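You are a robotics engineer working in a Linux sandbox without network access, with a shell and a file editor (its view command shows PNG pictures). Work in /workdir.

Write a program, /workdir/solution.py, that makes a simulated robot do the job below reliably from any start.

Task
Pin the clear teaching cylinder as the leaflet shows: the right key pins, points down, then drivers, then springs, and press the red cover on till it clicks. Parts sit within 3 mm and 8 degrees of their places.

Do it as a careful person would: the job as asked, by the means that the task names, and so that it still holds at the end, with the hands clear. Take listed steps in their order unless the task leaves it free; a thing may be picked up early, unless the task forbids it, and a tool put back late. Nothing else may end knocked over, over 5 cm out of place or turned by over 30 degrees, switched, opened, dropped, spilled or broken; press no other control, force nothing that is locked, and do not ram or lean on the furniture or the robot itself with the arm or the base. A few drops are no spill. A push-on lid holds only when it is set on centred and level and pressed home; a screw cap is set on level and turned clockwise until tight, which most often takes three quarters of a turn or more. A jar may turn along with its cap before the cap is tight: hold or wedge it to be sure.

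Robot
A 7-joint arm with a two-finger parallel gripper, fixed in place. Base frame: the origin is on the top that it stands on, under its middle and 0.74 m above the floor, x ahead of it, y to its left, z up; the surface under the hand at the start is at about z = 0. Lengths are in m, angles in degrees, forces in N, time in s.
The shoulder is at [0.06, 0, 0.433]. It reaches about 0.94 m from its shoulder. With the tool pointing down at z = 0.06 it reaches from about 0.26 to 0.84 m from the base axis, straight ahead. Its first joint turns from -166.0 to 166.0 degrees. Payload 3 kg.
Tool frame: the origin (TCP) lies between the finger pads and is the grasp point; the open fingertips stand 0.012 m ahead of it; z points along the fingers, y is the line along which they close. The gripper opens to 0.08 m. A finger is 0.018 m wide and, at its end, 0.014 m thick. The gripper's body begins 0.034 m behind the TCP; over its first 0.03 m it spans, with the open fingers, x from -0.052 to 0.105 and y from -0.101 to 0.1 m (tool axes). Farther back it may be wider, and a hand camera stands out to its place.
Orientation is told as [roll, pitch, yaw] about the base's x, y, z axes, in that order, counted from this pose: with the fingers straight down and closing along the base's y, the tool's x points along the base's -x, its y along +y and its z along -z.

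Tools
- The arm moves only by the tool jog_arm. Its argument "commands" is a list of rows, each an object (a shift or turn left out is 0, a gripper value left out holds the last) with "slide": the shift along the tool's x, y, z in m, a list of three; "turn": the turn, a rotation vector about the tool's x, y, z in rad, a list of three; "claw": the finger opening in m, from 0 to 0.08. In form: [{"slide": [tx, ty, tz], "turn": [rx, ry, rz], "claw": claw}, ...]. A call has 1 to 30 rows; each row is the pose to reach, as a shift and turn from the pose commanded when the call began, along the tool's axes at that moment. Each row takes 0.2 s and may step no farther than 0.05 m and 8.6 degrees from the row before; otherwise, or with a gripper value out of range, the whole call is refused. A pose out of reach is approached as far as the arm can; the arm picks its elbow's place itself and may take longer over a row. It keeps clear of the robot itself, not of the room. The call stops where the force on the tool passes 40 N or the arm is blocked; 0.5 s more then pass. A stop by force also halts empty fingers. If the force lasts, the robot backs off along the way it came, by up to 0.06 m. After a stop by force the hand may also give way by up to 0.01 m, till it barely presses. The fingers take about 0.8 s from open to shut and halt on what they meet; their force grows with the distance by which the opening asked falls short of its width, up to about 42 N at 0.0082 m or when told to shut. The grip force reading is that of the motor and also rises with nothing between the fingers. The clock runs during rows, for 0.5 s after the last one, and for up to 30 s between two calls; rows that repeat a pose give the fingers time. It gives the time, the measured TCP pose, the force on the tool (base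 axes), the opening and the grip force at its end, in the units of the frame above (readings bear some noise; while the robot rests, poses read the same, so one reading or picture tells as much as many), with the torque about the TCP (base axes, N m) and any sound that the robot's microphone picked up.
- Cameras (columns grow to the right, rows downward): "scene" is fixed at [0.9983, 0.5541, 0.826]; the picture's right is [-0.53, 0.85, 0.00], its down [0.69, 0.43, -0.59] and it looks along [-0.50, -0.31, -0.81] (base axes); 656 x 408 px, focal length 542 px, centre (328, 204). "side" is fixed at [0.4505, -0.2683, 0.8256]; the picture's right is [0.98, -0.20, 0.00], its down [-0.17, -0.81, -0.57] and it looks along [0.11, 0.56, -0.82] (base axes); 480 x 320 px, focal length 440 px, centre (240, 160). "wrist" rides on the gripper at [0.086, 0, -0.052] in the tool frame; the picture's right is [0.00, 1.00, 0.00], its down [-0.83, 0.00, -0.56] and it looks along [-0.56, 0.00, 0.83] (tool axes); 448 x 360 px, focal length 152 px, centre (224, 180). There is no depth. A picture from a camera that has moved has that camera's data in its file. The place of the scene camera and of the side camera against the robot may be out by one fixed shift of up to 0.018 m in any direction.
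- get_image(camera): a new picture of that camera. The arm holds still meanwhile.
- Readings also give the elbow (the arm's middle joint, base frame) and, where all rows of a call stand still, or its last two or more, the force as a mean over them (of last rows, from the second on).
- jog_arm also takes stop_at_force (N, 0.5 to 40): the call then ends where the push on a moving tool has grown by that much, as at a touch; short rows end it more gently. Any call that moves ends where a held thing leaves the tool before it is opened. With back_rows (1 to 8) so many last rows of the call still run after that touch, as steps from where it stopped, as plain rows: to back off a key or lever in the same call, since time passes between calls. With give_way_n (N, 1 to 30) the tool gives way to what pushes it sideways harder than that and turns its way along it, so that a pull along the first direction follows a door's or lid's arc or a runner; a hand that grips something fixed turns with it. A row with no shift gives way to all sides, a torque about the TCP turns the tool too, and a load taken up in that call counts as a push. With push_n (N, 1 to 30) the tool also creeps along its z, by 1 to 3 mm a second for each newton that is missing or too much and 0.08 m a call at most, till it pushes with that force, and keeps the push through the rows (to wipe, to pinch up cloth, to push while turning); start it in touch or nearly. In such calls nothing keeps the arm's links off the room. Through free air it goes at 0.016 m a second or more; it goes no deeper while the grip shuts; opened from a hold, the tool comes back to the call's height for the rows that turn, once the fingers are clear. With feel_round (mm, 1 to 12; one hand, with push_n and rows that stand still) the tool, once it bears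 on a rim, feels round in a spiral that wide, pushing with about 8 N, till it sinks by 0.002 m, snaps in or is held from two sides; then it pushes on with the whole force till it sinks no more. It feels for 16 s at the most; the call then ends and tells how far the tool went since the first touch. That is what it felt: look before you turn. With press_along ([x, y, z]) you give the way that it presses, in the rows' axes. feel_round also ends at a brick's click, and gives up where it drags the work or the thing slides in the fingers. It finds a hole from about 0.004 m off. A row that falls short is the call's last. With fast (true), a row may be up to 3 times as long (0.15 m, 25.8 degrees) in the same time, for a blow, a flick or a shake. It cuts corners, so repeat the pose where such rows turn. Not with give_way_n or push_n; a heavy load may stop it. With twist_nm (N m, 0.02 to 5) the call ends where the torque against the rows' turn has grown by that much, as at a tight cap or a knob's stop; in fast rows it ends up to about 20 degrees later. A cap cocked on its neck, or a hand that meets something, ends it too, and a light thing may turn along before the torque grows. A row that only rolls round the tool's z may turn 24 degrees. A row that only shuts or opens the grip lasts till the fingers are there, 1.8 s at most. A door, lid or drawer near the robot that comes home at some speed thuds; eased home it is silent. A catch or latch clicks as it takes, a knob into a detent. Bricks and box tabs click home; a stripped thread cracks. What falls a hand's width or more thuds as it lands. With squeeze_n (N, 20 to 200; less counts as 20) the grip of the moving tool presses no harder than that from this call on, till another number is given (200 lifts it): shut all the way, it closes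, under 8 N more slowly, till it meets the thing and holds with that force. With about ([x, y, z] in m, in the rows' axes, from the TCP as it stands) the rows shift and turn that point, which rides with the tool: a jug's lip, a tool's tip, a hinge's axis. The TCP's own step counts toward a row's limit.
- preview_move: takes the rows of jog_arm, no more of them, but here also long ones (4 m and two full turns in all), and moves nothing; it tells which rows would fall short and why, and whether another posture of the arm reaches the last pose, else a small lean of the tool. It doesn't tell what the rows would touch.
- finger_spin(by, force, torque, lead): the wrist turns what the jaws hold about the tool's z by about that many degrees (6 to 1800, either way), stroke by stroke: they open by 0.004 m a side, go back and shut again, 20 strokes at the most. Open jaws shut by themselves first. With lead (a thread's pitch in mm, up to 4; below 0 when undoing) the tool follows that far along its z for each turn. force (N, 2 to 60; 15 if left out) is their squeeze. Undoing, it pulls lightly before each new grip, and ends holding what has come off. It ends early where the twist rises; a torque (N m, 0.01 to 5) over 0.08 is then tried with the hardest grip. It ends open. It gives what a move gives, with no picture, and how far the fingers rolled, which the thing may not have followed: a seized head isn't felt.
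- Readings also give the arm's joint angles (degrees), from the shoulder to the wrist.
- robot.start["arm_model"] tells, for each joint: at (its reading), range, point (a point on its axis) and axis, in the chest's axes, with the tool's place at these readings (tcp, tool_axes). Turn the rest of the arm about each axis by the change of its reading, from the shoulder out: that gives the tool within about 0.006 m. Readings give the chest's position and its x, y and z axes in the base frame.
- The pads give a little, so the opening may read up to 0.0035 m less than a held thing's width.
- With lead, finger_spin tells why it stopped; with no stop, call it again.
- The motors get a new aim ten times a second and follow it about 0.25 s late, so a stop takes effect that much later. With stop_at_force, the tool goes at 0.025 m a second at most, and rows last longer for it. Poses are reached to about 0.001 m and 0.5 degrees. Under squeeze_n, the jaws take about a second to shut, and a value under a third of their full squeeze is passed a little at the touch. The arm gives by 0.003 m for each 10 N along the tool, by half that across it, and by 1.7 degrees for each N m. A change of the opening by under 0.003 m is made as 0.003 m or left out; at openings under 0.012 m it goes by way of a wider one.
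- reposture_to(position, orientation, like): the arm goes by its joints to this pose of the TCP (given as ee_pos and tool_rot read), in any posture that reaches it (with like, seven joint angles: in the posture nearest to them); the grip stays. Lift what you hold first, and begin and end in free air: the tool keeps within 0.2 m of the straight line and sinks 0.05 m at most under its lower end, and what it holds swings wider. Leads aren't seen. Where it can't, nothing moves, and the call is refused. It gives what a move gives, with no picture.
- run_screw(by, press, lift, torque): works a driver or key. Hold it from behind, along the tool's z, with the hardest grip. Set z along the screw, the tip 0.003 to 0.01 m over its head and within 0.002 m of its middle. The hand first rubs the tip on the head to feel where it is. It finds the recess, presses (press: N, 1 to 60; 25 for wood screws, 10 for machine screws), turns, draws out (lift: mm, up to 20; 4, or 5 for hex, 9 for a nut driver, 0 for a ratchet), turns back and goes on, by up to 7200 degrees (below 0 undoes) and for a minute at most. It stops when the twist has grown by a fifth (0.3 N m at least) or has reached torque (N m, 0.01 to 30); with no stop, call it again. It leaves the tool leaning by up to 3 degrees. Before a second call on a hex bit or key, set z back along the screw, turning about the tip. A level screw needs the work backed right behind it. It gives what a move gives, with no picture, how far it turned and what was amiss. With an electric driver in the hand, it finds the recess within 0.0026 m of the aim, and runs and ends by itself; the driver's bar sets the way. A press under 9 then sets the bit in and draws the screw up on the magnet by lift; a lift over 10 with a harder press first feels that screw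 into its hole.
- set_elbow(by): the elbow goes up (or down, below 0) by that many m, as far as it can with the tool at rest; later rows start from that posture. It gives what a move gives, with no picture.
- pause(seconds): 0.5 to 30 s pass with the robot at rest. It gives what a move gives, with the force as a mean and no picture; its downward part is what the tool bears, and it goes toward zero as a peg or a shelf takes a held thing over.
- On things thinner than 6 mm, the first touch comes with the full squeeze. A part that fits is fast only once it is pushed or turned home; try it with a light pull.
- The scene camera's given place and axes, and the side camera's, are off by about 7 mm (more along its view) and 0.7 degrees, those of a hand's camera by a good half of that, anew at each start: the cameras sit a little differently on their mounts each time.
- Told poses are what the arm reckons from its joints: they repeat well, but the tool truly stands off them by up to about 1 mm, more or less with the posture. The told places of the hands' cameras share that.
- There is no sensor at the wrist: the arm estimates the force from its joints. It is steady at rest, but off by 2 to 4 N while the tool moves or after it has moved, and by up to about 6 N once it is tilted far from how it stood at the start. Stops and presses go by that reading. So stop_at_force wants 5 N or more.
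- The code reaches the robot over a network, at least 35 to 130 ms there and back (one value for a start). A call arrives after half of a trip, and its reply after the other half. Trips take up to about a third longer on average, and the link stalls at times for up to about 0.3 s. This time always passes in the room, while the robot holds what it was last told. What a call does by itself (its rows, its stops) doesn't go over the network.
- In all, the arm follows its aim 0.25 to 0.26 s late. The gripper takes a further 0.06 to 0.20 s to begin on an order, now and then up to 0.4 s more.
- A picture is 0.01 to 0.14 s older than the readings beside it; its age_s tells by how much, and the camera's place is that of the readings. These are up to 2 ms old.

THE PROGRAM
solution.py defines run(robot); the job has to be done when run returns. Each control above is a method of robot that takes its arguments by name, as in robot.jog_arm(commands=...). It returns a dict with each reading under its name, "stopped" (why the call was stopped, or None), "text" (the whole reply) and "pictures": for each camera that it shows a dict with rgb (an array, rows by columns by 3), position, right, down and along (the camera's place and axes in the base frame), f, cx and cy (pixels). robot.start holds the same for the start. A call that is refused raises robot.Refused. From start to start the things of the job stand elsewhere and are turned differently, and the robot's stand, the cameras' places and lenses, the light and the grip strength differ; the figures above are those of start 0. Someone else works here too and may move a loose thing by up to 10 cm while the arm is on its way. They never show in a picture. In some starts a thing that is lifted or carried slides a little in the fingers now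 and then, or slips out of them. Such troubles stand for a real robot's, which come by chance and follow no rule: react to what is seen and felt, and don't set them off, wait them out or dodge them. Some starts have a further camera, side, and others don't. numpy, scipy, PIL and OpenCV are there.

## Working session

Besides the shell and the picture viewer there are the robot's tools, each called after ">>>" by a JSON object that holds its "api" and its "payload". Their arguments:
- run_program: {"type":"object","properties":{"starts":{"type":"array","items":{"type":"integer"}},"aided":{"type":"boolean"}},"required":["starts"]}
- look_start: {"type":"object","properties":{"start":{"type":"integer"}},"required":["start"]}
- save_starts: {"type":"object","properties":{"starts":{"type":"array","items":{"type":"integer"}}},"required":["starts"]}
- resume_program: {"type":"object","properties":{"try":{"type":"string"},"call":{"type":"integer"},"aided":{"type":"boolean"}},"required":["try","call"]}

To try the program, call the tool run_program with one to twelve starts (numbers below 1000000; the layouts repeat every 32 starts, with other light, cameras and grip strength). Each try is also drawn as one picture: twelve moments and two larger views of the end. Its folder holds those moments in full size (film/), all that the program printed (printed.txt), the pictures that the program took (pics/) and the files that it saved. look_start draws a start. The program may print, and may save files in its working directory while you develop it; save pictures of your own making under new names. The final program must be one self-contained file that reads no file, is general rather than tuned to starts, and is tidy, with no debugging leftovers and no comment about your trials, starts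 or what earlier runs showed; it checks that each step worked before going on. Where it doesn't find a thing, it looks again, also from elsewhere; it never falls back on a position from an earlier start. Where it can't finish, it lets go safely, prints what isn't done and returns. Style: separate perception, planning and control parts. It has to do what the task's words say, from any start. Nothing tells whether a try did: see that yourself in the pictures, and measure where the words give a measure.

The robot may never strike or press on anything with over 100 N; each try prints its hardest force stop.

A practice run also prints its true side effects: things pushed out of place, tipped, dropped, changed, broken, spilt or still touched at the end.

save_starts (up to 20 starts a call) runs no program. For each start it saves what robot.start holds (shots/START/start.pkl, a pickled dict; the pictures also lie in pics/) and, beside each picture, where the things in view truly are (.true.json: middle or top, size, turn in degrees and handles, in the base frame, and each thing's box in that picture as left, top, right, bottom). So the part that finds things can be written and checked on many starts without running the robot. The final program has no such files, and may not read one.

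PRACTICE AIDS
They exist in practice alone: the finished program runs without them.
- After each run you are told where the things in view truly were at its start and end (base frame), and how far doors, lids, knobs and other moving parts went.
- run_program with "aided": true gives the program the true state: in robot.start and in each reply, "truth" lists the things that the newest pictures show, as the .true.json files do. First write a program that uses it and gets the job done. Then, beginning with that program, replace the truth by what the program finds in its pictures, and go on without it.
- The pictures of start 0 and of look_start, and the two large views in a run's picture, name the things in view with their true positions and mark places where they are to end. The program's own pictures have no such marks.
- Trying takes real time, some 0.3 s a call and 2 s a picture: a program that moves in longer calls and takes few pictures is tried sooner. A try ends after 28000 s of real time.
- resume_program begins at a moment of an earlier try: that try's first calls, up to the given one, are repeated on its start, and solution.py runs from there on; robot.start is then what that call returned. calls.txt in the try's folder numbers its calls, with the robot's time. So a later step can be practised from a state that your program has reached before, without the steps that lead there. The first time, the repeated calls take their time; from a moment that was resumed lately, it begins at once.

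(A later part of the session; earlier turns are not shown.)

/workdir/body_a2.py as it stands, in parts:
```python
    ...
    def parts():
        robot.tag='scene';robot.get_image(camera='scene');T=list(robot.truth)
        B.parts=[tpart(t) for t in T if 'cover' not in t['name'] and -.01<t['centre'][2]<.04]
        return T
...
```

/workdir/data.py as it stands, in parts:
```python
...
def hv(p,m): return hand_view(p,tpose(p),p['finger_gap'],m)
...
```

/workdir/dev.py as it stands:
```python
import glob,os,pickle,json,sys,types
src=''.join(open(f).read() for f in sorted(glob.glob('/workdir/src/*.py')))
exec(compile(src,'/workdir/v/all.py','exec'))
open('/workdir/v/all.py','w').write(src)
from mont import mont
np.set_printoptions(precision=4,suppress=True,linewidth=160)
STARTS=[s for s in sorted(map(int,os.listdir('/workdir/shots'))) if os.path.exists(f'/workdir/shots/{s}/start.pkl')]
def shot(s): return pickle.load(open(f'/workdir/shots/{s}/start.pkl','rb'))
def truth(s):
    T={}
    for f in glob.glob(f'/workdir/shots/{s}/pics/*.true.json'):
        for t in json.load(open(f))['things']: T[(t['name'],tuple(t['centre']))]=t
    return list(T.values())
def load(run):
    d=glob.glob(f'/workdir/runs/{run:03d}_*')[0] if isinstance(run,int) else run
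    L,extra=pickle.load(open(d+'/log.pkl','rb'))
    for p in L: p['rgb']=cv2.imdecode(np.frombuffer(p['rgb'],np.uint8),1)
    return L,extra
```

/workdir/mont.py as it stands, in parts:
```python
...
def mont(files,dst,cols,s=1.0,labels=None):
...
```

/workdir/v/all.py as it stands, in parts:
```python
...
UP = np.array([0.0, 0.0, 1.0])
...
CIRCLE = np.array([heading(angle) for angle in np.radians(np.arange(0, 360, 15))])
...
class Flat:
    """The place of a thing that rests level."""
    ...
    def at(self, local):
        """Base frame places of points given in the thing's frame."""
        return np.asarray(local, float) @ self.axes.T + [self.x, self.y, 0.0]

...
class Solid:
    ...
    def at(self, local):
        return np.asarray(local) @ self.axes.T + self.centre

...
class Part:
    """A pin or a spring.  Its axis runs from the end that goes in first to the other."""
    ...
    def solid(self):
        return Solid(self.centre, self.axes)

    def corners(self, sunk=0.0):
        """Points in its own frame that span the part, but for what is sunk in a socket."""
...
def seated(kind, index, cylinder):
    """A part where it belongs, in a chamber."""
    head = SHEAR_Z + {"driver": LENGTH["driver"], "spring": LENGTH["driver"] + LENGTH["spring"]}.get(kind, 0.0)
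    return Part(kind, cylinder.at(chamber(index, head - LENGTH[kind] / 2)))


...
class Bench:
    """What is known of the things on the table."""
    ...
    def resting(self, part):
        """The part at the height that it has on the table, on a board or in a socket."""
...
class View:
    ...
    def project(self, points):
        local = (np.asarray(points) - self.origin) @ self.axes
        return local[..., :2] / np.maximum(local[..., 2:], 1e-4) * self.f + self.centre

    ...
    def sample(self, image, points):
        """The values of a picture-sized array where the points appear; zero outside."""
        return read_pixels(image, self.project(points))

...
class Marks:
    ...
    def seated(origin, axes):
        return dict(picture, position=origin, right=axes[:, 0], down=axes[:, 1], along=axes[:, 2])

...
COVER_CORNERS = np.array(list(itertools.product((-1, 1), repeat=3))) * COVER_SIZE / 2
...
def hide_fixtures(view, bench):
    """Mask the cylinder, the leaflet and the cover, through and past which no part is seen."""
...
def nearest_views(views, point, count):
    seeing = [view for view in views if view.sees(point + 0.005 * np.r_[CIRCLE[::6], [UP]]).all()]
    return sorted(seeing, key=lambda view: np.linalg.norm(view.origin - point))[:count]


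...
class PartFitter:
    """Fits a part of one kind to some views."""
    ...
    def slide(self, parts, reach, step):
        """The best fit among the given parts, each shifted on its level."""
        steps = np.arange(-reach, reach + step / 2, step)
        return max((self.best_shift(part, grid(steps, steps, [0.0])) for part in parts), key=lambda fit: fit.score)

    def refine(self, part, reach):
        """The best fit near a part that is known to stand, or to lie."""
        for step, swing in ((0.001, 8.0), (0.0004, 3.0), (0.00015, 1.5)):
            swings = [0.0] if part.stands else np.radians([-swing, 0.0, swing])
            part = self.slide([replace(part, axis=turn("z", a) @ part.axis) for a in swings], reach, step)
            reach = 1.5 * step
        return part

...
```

View /workdir/v/a.png

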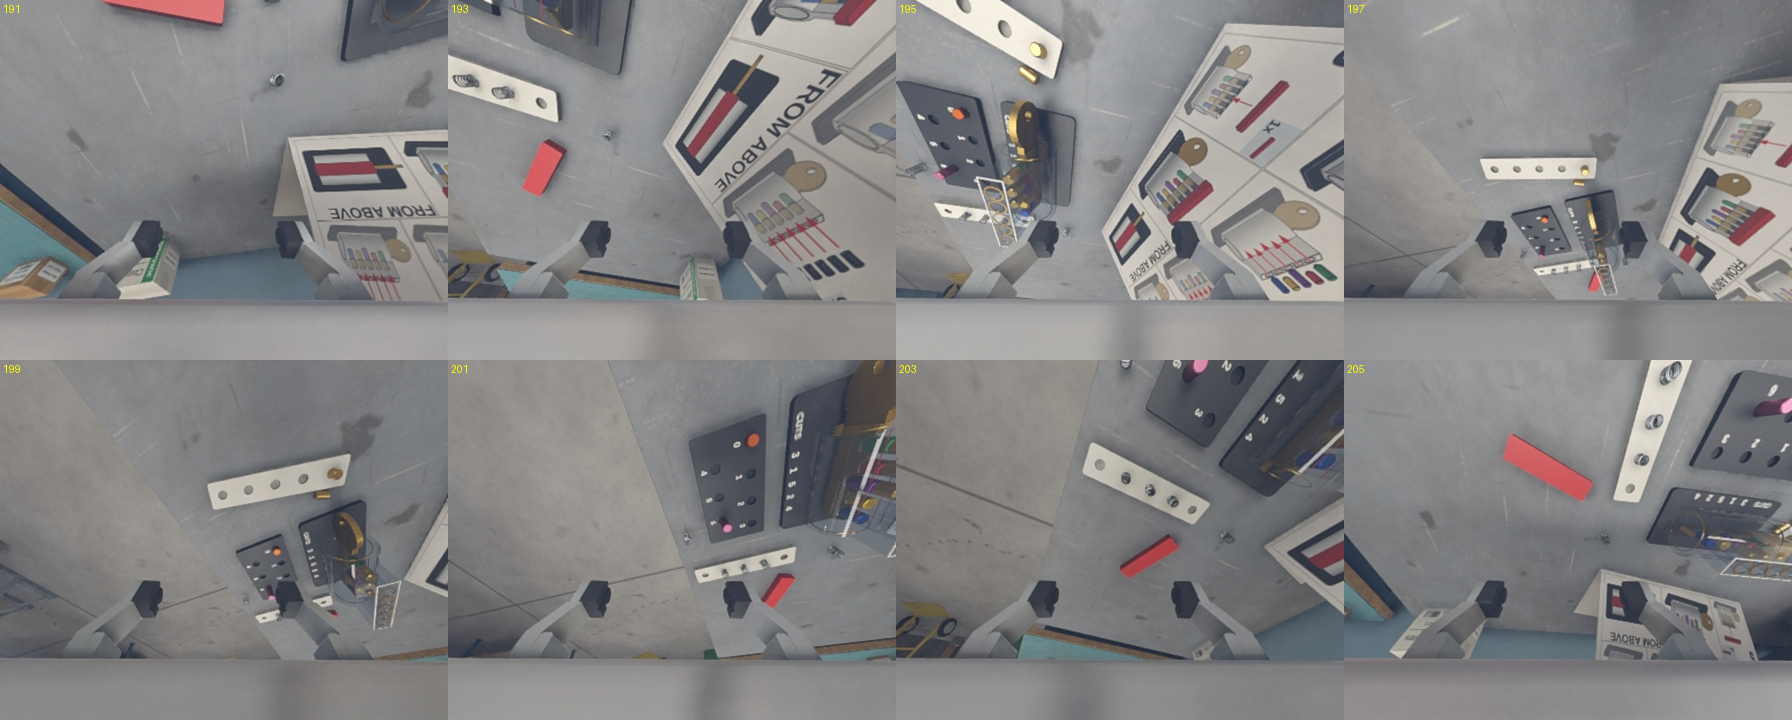

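```bash
cd /workdir && cat >> data.py <<'E'
def jobrun(run,s):
    L,E=load(f'runs/{run}_start{s}');f=lambda x:x and Flat(*x)
    return Bench(f(E['cyl']),f(E['leaflet']),[f(t) for t in E['trays']],[f(t) for t in E['strips']],f(E.get('cover'))),L,E['mount']
def calls(L,a,b): return [p for p in L if a<p['call']<=b and p['cam']=='wrist']
def draw(v,parts,half=45,at=None):
    im=np.clip(v.rgb,0,255).astype(np.uint8);k=4;im=cv2.resize(im,None,fx=k,fy=k,interpolation=cv2.INTER_CUBIC)
    for p,c in zip(parts,((255,0,255),(0,255,0),(0,255,255))):
        pts=p.solid.at(p.corners()) if isinstance(p,Part) else p.at(COVER_CORNERS)
        cv2.polylines(im,[cv2.convexHull(((v.project(pts)+.5)*k).round().astype(np.int32))],True,c)
    x,y=(v.project(parts[0].centre if at is None else at)*k).astype(int);h=half*k
    im=cv2.copyMakeBorder(im,h,h,h,h,cv2.BORDER_CONSTANT);return im[max(y,0):y+2*h,max(x,0):x+2*h]
E
cat > t36.py <<'E'
from data import *
B,L,m=jobrun('012',1)
for a,b in((189,205),(222,239),(256,272)):
  V=[hide_fixtures(hv(p,m),B) for p in calls(L,a,b)]
  for kind,spot in(('driver',[.4126,-.2235,.01]),('orange',[.4847,-.3228,.01]),('spring',[.722,-.3437,.01]),('spring',[.6135,-.4408,.01])):
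    spot=np.array(spot);f=PartFitter(nearest_views(V,spot,6),kind)
    r=[f.refine(f.slide([B.resting(Part(kind,spot,x)) for x in ax],.008,.002),.002).score for ax in([UP],CIRCLE[:12])]
    print(kind,np.round(r,2),end=' ')
  print()
B,L,m=jobrun('012',10);ims=[]
q=Part('spring',np.array([.7647,.2855,.012]))
for p in calls(L,217,225):
    v=hv(p,m);ims.append(draw(v,[q]));print([t['centre'] for t in p['truth'] if 'spring' in t['name'] and t['centre'][0]>.65])
for a in(261,277,292):
  for p in calls(L,a-1,a+3)[:1]:
    v=hv(p,m);ims.append(draw(v,[seated('spring',3,B.cylinder)]))
    print([round(float(v.sample(v.wire,seated('spring',k,B.cylinder).head+np.r_[0.002 * CIRCLE[::4], 0.004 * CIRCLE[::2]]).mean()),2) for k in range(5)])
mont(ims,'v/a.png',5,1,range(9))
E
python3 t36.py; grep -n 'is_in.*spring' runs/012_start10/out.txt
```

```text
driver [0.35 0.52] orange [0.53 0.51] spring [0.69 0.42] spring [0.55 0.45] 
driver [0.42 0.57] orange [0.51 0.51] spring [0.67 0.5 ] spring [0.58 0.4 ] 
driver [0.4  0.54] orange [0.5  0.52] spring [0.63 0.4 ] spring [0.58 0.34] 
[[0.765, 0.284, 0.012], [0.694, 0.354, 0.008]]
[[0.777, 0.353, 0.012], [0.694, 0.354, 0.008]]
[0.0, 0.0, 0.0, 0.0, 0.0]
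[0.81, 0.59, 0.74, 0.63, 0.08]
[0.0, 0.69, 0.99, 0.99, 0.42]
90: is_in #216-217 spring 0 -> True
98: is_in #242-243 spring 1 -> True
105: is_in #259-260 spring 2 -> True
112: is_in #276-277 spring 3 -> False
122: is_in #307-308 spring 4 -> True
```

View /workdir/v/a.png

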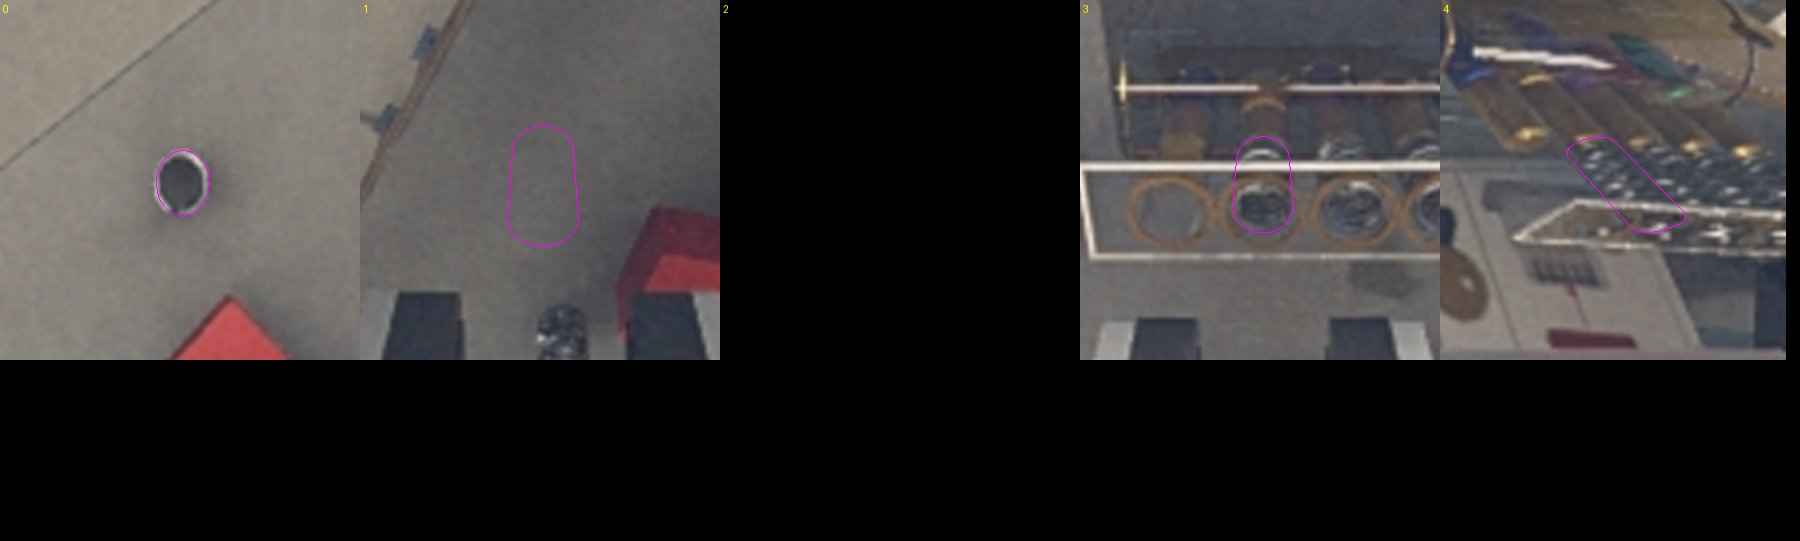

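```bash
cd /workdir && ls && wc -l src/* && cat build.sh body.py && cat src/a_head.py src/b_view.py
```

```text
__pycache__
body.py
body_a1.py
body_a2.py
build.sh
data.py
dev.py
devlog.py
devtrace.py
geo.py
kin.py
lib0.py
mont.py
pics
rep.py
runs
sh.py
shots
solution.py
src
start0
t1.py
t10.py
t11.py
t12.py
t13.py
t2.py
t20.py
t21.py
t22.py
t23.py
t24.py
t25.py
t26.py
t27.py
t28.py
t29.py
t3.py
t30.py
t31.py
t32.py
t33.py
t34.py
t35.py
t36.py
t4.py
t5.py
t6.py
t7.py
t8.py
t9.py
t_cal.py
t_cal2.py
tab.py
tw.py
up.py
v
  210 src/a_head.py
  218 src/b_view.py
  117 src/c_cyl.py
  102 src/d_fix.py
   49 src/e_cover.py
  164 src/f_parts.py
  173 src/m_plan.py
  214 src/n_plan.py
   75 src/p_arm.py
  222 src/q_job.py
 1544 total
#!/bin/bash
cd /workdir; cat src/*.py > v/clean.py
if [ "$1" = clean ]; then cp v/clean.py solution.py; else cat v/clean.py devlog.py devtrace.py ${1:-body.py} > solution.py; fi
python3 -m py_compile solution.py
def main(r):
    j=Job(r);j.put_cover_on=lambda:None;j.work()
def run(robot): dev_run(robot,main)
"""Pin a clear teaching cylinder: key pins, drivers, springs, then the cover.

The file has four parts: the shapes of the things, perception, planning and
control.  Lengths are in metres, angles in radians unless a name says otherwise.
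"""
import itertools
from dataclasses import dataclass, field, replace
from functools import cached_property

import cv2
import numpy as np
from scipy import ndimage
from scipy.optimize import least_squares, minimize
from scipy.spatial.transform import Rotation

# =============================================================================
# Shapes of the things
# =============================================================================

# The cylinder's frame: x runs from the key's bow along the row of chambers.
TOP_Z = 0.128                        # the face with the chambers' mouths
SHEAR_Z = 0.081                      # where the right key pins end
PITCH = 0.021
OUTLINE = np.array([0.1225, 0.025])  # the white line round that face
RING_RADIUS = 0.0093                 # the brass ring round each mouth
PLATE_SIZE, PLATE_X = np.array([0.194, 0.109]), -0.012
BOW_CENTRE, BOW_RADIUS = np.array([-0.099, 0.0, 0.049]), 0.033
BARREL_CENTRE, BARREL_LENGTH, BARREL_RADIUS = np.array([0.0, 0.0, 0.050]), 0.134, 0.039
BOARD_Z = 0.010                      # height of the plate, the tray and the strips

TRAY_SIZE = np.array([0.180, 0.102])
STRIP_SIZE = np.array([0.211, 0.044])
SOCKET_Z = 0.004                     # floor of the sockets in the tray and the strips
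COVER_SIZE = np.array([0.131, 0.033, 0.016])
COVER_SEAT_Z = 0.129                 # its middle, once it is down over the cylinder's top
LEAFLET_SIZE, LEAFLET_LEAN = np.array([0.420, 0.297]), np.radians(30)

RADIUS = 0.007                       # of all pins and springs
POINT_LENGTH, POINT_RADIUS = 0.004, 0.003
LENGTH = {"orange": 0.019, "red": 0.022, "yellow": 0.025, "green": 0.028, "blue": 0.031,
          "purple": 0.034, "pink": 0.037, "driver": 0.022, "spring": 0.024}
KEY_PINS = ("green", "red", "purple", "yellow", "blue")  # the leaflet's order, from the bow

HUE = {"red": -3, "orange": 22, "driver": 40, "yellow": 50, "green": 146,  # degrees
       "blue": -141, "purple": -86, "pink": -25}

UP = np.array([0.0, 0.0, 1.0])


def unit(v):
    return v / np.linalg.norm(v, axis=-1, keepdims=True)


def turn(axis, angle):
    """Rotation matrix about a named axis."""
    return Rotation.from_euler(axis, angle).as_matrix()


def heading(yaw):
    return np.array([np.cos(yaw), np.sin(yaw), 0.0])


def wrap(angle, period=2 * np.pi):
    return (angle + period / 2) % period - period / 2


def grid(*axes):
    return np.array(list(itertools.product(*axes)), float)


CIRCLE = np.array([heading(angle) for angle in np.radians(np.arange(0, 360, 15))])


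@dataclass
class Flat:
    """The place of a thing that rests level."""
    x: float
    y: float
    yaw: float

    @property
    def axes(self):
        return turn("z", self.yaw)

    def at(self, local):
        """Base frame places of points given in the thing's frame."""
        return np.asarray(local, float) @ self.axes.T + [self.x, self.y, 0.0]

    def local(self, points):
        return (np.asarray(points, float) - [self.x, self.y, 0.0]) @ self.axes

    def covers(self, point, size):
        return bool((np.abs(self.local(point)[:2]) < size[:2] / 2).all())

    def reversed(self):
        return Flat(self.x, self.y, wrap(self.yaw + np.pi))


@dataclass
class Solid:
    """The place of a thing that may lean: its middle and its axes."""
    centre: np.ndarray
    axes: np.ndarray

    def at(self, local):
        return np.asarray(local) @ self.axes.T + self.centre

    def changed(self, change):
        """Shifted along and turned about its own axes."""
        return Solid(self.at(change[:3]), self.axes @ Rotation.from_rotvec(change[3:6]).as_matrix())

    @property
    def flat(self):
        return Flat(*self.centre[:2], np.arctan2(self.axes[1, 0], self.axes[0, 0]))


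@dataclass(eq=False)
class Part:
    """A pin or a spring.  Its axis runs from the end that goes in first to the other."""
    kind: str
    centre: np.ndarray
    axis: np.ndarray = field(default_factory=UP.copy)
    score: float = 0.0  # how well it fits the pictures
    yellowness: float = 0.0

    @property
    def length(self):
        return LENGTH[self.kind]

    @property
    def stands(self):
        return self.axis[2] > 0.9

    @property
    def foot(self):
        return self.centre - self.axis * self.length / 2

    @property
    def head(self):
        return self.centre + self.axis * self.length / 2

    @property
    def axes(self):
        across = unit(np.cross(UP, self.axis) + [0, 1e-9, 0])
        return np.c_[np.cross(across, self.axis), across, self.axis]

    @property
    def solid(self):
        return Solid(self.centre, self.axes)

    def corners(self, sunk=0.0):
        """Points in its own frame that span the part, but for what is sunk in a socket."""
        half = self.length / 2
        rings = [(RADIUS - 0.0008, half), (RADIUS, half - 0.0008)]
        if sunk or self.kind in ("driver", "spring"):
            rings += [(RADIUS, max(sunk, 0.0008) - half), (RADIUS - 0.0008, sunk - half)]
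        else:
            rings += [(RADIUS, POINT_LENGTH - half), (POINT_RADIUS, -half)]
        return np.concatenate([radius * CIRCLE + z * UP for radius, z in rings])

    def covers(self, point):
        """Whether a point lies so near, seen from above, that no other part can be there."""
        along = np.clip((point - self.centre) @ self.axis, -self.length / 2, self.length / 2)
        return np.linalg.norm((self.centre + along * self.axis - point)[:2]) < 1.6 * RADIUS

    def moved(self, shift):
        return replace(self, centre=self.centre + shift)


def chamber(index, z=TOP_Z):
    """A point on a chamber's axis, in the cylinder's frame."""
    return np.array([(index - 2) * PITCH, 0.0, z])


def seated(kind, index, cylinder):
    """A part where it belongs, in a chamber."""
    head = SHEAR_Z + {"driver": LENGTH["driver"], "spring": LENGTH["driver"] + LENGTH["spring"]}.get(kind, 0.0)
    return Part(kind, cylinder.at(chamber(index, head - LENGTH[kind] / 2)))


@dataclass
class Bench:
    """What is known of the things on the table."""
    cylinder: Flat
    leaflet: Flat = None
    trays: list = field(default_factory=list)
    strips: list = field(default_factory=list)
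    cover: Flat = None
    parts: list = field(default_factory=list)

    @property
    def dark_boards(self):
        """(place, size) of the cylinder's plate and the tray."""
        plate = Flat(*self.cylinder.at([PLATE_X, 0, 0])[:2], self.cylinder.yaw)
        return [(plate, PLATE_SIZE)] + [(tray, TRAY_SIZE) for tray in self.trays]

    @property
    def boards(self):
        return self.dark_boards + [(strip, STRIP_SIZE) for strip in self.strips]

    def resting(self, part):
        """The part at the height that it has on the table, on a board or in a socket."""
        floor = 0.0
        for index, (place, size) in enumerate(self.boards):
            if place.covers(part.centre, size):
                floor = SOCKET_Z if part.stands and index else BOARD_Z
        height = floor + (part.length / 2 if part.stands else RADIUS)
        return part.moved((height - part.centre[2]) * UP)


# =============================================================================
# Perception
# =============================================================================

def read_pixels(image, pixels):
    """An image's values at fractional pixels; zero outside it."""
    pixels = np.atleast_2d(np.clip(pixels, -10, 1e4)).astype(np.float32)
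    rows = pixels.reshape(-1, *pixels.shape[-2:])
    values = cv2.remap(image, rows[..., 0], rows[..., 1], cv2.INTER_LINEAR)
    return values.reshape(pixels.shape[:-1] + image.shape[2:])


class View:
    """A picture with its camera.  `mount` corrects the told place and axes."""

    def __init__(self, picture, mount=None, hidden=None):
        self.rgb = np.ascontiguousarray(picture["rgb"], dtype=np.float32)
        u, _, vt = np.linalg.svd(np.array([picture[k] for k in ("right", "down", "along")]).T)
        self.told = np.array(picture["position"], float), u @ vt
        self.f = picture["f"]
        self.centre = np.array([picture["cx"], picture["cy"]]) - 0.5
        self.free = np.ones(self.rgb.shape[:2], np.float32)
        if hidden is not None:
            self.free[hidden] = 0.0
        self.set_mount(np.zeros(6) if mount is None else mount)

    def set_mount(self, mount):
        origin, axes = self.told
        self.origin = origin + axes @ mount[:3]
        self.axes = axes @ Rotation.from_rotvec(mount[3:]).as_matrix()

    def project(self, points):
        local = (np.asarray(points) - self.origin) @ self.axes
        return local[..., :2] / np.maximum(local[..., 2:], 1e-4) * self.f + self.centre

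    def rays(self, pixels):
        xy = (np.asarray(pixels, float) - self.centre) / self.f
        return np.concatenate([xy, np.ones_like(xy[..., :1])], -1) @ self.axes.T

    def on_level(self, pixels, z):
        rays = self.rays(pixels)
        return self.origin + rays * (z - self.origin[2]) / np.minimum(rays[..., 2:], -1e-3)

    def scale(self, point):
        """Pixels for each metre at a point."""
        return self.f / max((point - self.origin) @ self.axes[:, 2], 1e-3)

    def sample(self, image, points):
        """The values of a picture-sized array where the points appear; zero outside."""
        return read_pixels(image, self.project(points))

    def sees(self, points):
        return self.sample(self.free, points) > 0.99

    def hide(self, points):
        """Mask the part of the picture that a convex thing with these corners takes up."""
        depths = (points - self.origin) @ self.axes[:, 2] - 0.01
        cuts = [a + (b - a) * da / (da - db)
                for (a, da), (b, db) in itertools.combinations(zip(points, depths), 2) if da * db < 0]
        corners = np.array(list(points[depths > 0]) + cuts)
        if len(corners) > 2:
            cv2.fillConvexPoly(self.free, cv2.convexHull(np.round(self.project(corners)).astype(np.int32)), 0.0)

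    @property
    def white(self):
        return self.rgb.min(2)

    @property
    def grey(self):
        return self.rgb.mean(2)

    @property
    def brass(self):
        return self.rgb @ np.array([0.7, 0.3, -1.0], np.float32)

    @cached_property
    def tint(self):
        """Colour as a plane vector: its direction is the hue, its length the saturation."""
        tint = self.rgb @ np.float32([[1, 0], [-0.5, 0.866], [-0.5, -0.866]])
        grey = self.grey
        levels, sample = grey[self.free > 0][::5], tint[self.free > 0][::5]
        bands = np.array_split(np.argsort(levels), 6)[:5]
        for channel in (0, 1):  # most things are grey: take off the cast that they have at each brightness
            tint[..., channel] -= np.interp(grey, [np.median(levels[band]) for band in bands],
                                            [np.median(sample[band, channel]) for band in bands])
        return tint / (self.rgb.max(2, keepdims=True) + 10)

    @cached_property
    def wire(self):
        """High where thin dark and bright lines lie close together, as in a spring."""
        tone, disc = np.log(self.grey + 10), cv2.getStructuringElement(cv2.MORPH_ELLIPSE, (5, 5))
        lines = cv2.morphologyEx(tone, cv2.MORPH_CLOSE, disc) - cv2.morphologyEx(tone, cv2.MORPH_OPEN, disc)
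        grain = np.median(lines[self.free > 0])
        return np.tanh(np.maximum(blur(lines, 0.6) - grain, 0) / (0.06 + 2.5 * grain))

    def evidence(self, kind):
        """From 0 to 1, how much each pixel looks like a part of that kind."""
        if kind == "spring":
            return self.wire
        along, across = np.moveaxis(self.tint @ turn("z", np.radians(HUE[kind]))[:2, :2], 2, 0)
        return np.tanh(np.maximum(along - 0.7 * np.abs(across), 0) / 0.3).astype(np.float32)


def blur(image, sigma):
    return cv2.GaussianBlur(image, (0, 0), sigma)


class Chart:
    """A square patch of a level plane, on which pictures are laid out as seen from above."""

    def __init__(self, centre, half, cell):
        self.cell = cell
        self.corner = np.asarray(centre[:2]) - half
        steps = np.arange(int(2 * half / cell) + 1) * cell
        self.x, self.y = np.meshgrid(self.corner[0] + steps, self.corner[1] + steps)

    def points(self, z):
        return np.stack([self.x, self.y, np.full_like(self.x, z)], -1)

    def lay_out(self, view, image, z):
        return view.sample(image, self.points(z))

    def read(self, chart, points):
        cells = (points[:, :2] - self.corner) / self.cell
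        return ndimage.map_coordinates(chart, cells.T[::-1], order=1)

    def mean_over(self, chart, local, yaw):
        """At each cell, the chart's mean over a pattern of points turned by yaw."""
        cells = np.round((local @ turn("z", yaw).T)[:, :2] / self.cell).astype(int)
        reach = np.abs(cells).max()
        kernel = np.zeros((2 * reach + 1, 2 * reach + 1), np.float32)
        np.add.at(kernel, (cells[:, 1] + reach, cells[:, 0] + reach), 1.0 / len(cells))
        return cv2.filter2D(chart, -1, kernel, borderType=cv2.BORDER_CONSTANT)

    def best_places(self, score_at, yaws, count, apart):
        """The best (score, place) pairs, no two of them nearer than `apart`."""
        best = np.full(self.x.shape, -np.inf, np.float32)
        best_yaw = np.zeros_like(best)
        for yaw in yaws:
            score = score_at(yaw)
            best_yaw[score > best] = yaw
            best = np.maximum(best, score)
        places = []
        for _ in range(count):
            i = np.unravel_index(best.argmax(), best.shape)
            places.append((float(best[i]), Flat(self.x[i], self.y[i], float(best_yaw[i]))))
            best[np.hypot(self.x - self.x[i], self.y - self.y[i]) < apart] = -np.inf
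        return places


def rectangle_rim(size, spacing, corner=0.002):
    """Points along a rectangle's sides, and the outward normals there."""
    points, normals = [], []
    for axis, sign in itertools.product((0, 1), (-1, 1)):
        reach = size[1 - axis] / 2 - corner
        for along in np.linspace(-reach, reach, max(3, int(2 * reach / spacing))):
            point, normal = np.zeros(3), np.zeros(3)
            point[axis], point[1 - axis], normal[axis] = sign * size[axis] / 2, along, sign
            points.append(point)
            normals.append(normal)
    return np.array(points), np.array(normals)


def ridge_offsets(profiles, step, width, reach):
    """Offset and strength of the brightest line that crosses each profile."""
    sigma = width / step
    return peak_offsets(-ndimage.gaussian_filter1d(profiles, sigma, axis=1, order=2) * sigma ** 2,
                        step, reach)


def peak_offsets(response, step, reach):
    """Offset from the middle and height of each row's peak; no height if it has none."""
    middle, span = response.shape[1] // 2, int(round(reach / step))
    index = response[:, middle - span:middle + span + 1].argmax(1) + middle - span
    before, peak, after = (response[np.arange(len(index)), index + k] for k in (-1, 0, 1))
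    fine = np.clip(0.5 * (before - after) / np.minimum(before - 2 * peak + after, -1e-6), -1, 1)
    return (index - middle + fine) * step, np.where((peak >= before) & (peak >= after), peak, 0.0)


@dataclass
class Marks:
    """Pixels at which the lines of a model were found, with the lines' normals."""
    local: np.ndarray
    pixels: np.ndarray
    normals: np.ndarray

    @staticmethod
    def found(view, local, points, normals, tangents, offsets, good):
        along = view.project(points + 1e-4 * tangents) - view.project(points)
        across = unit(np.stack([along[:, 1], -along[:, 0]], 1) + 1e-12)
        pixels = view.project(points + offsets[:, None] * normals)
        return Marks(local[good], pixels[good], across[good])

    def misses(self, view, points):
        return ((view.project(points) - self.pixels) * self.normals).sum(1)


def robust_fit(residuals, start, scale=0.3):
    return least_squares(residuals, start, loss="cauchy", f_scale=scale, x_scale=1e-3, max_nfev=60).x


def hand_view(picture, pose, gap, mount):
    """A view from the hand camera, placed by the tool's pose, with the palm and the fingers masked."""
    def seated(origin, axes):
        return dict(picture, position=origin, right=axes[:, 0], down=axes[:, 1], along=axes[:, 2])

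    bare = View(seated(CAMERA_PLACE, CAMERA_AXES), mount)
    hidden = np.zeros(bare.free.shape, np.uint8)
    hidden[int(bare.project([0.022, 0.0, -0.032])[1]):] = 1
    for side in (-1, 1):
        for part in (FINGER[:, 2] > -0.0091, FINGER[:, 2] < -0.0089):
            corners = bare.project((FINGER[part] + [0, gap / 2, 0]) * [1, side, 1])
            cv2.fillConvexPoly(hidden, cv2.convexHull(np.round(corners).astype(np.int32)), 1)
    margin = 5 if mount.any() else 15
    return View(seated(pose.at(CAMERA_PLACE), pose.axes @ CAMERA_AXES), mount,
                cv2.dilate(hidden, np.ones((margin, margin), np.uint8)) > 0)
```

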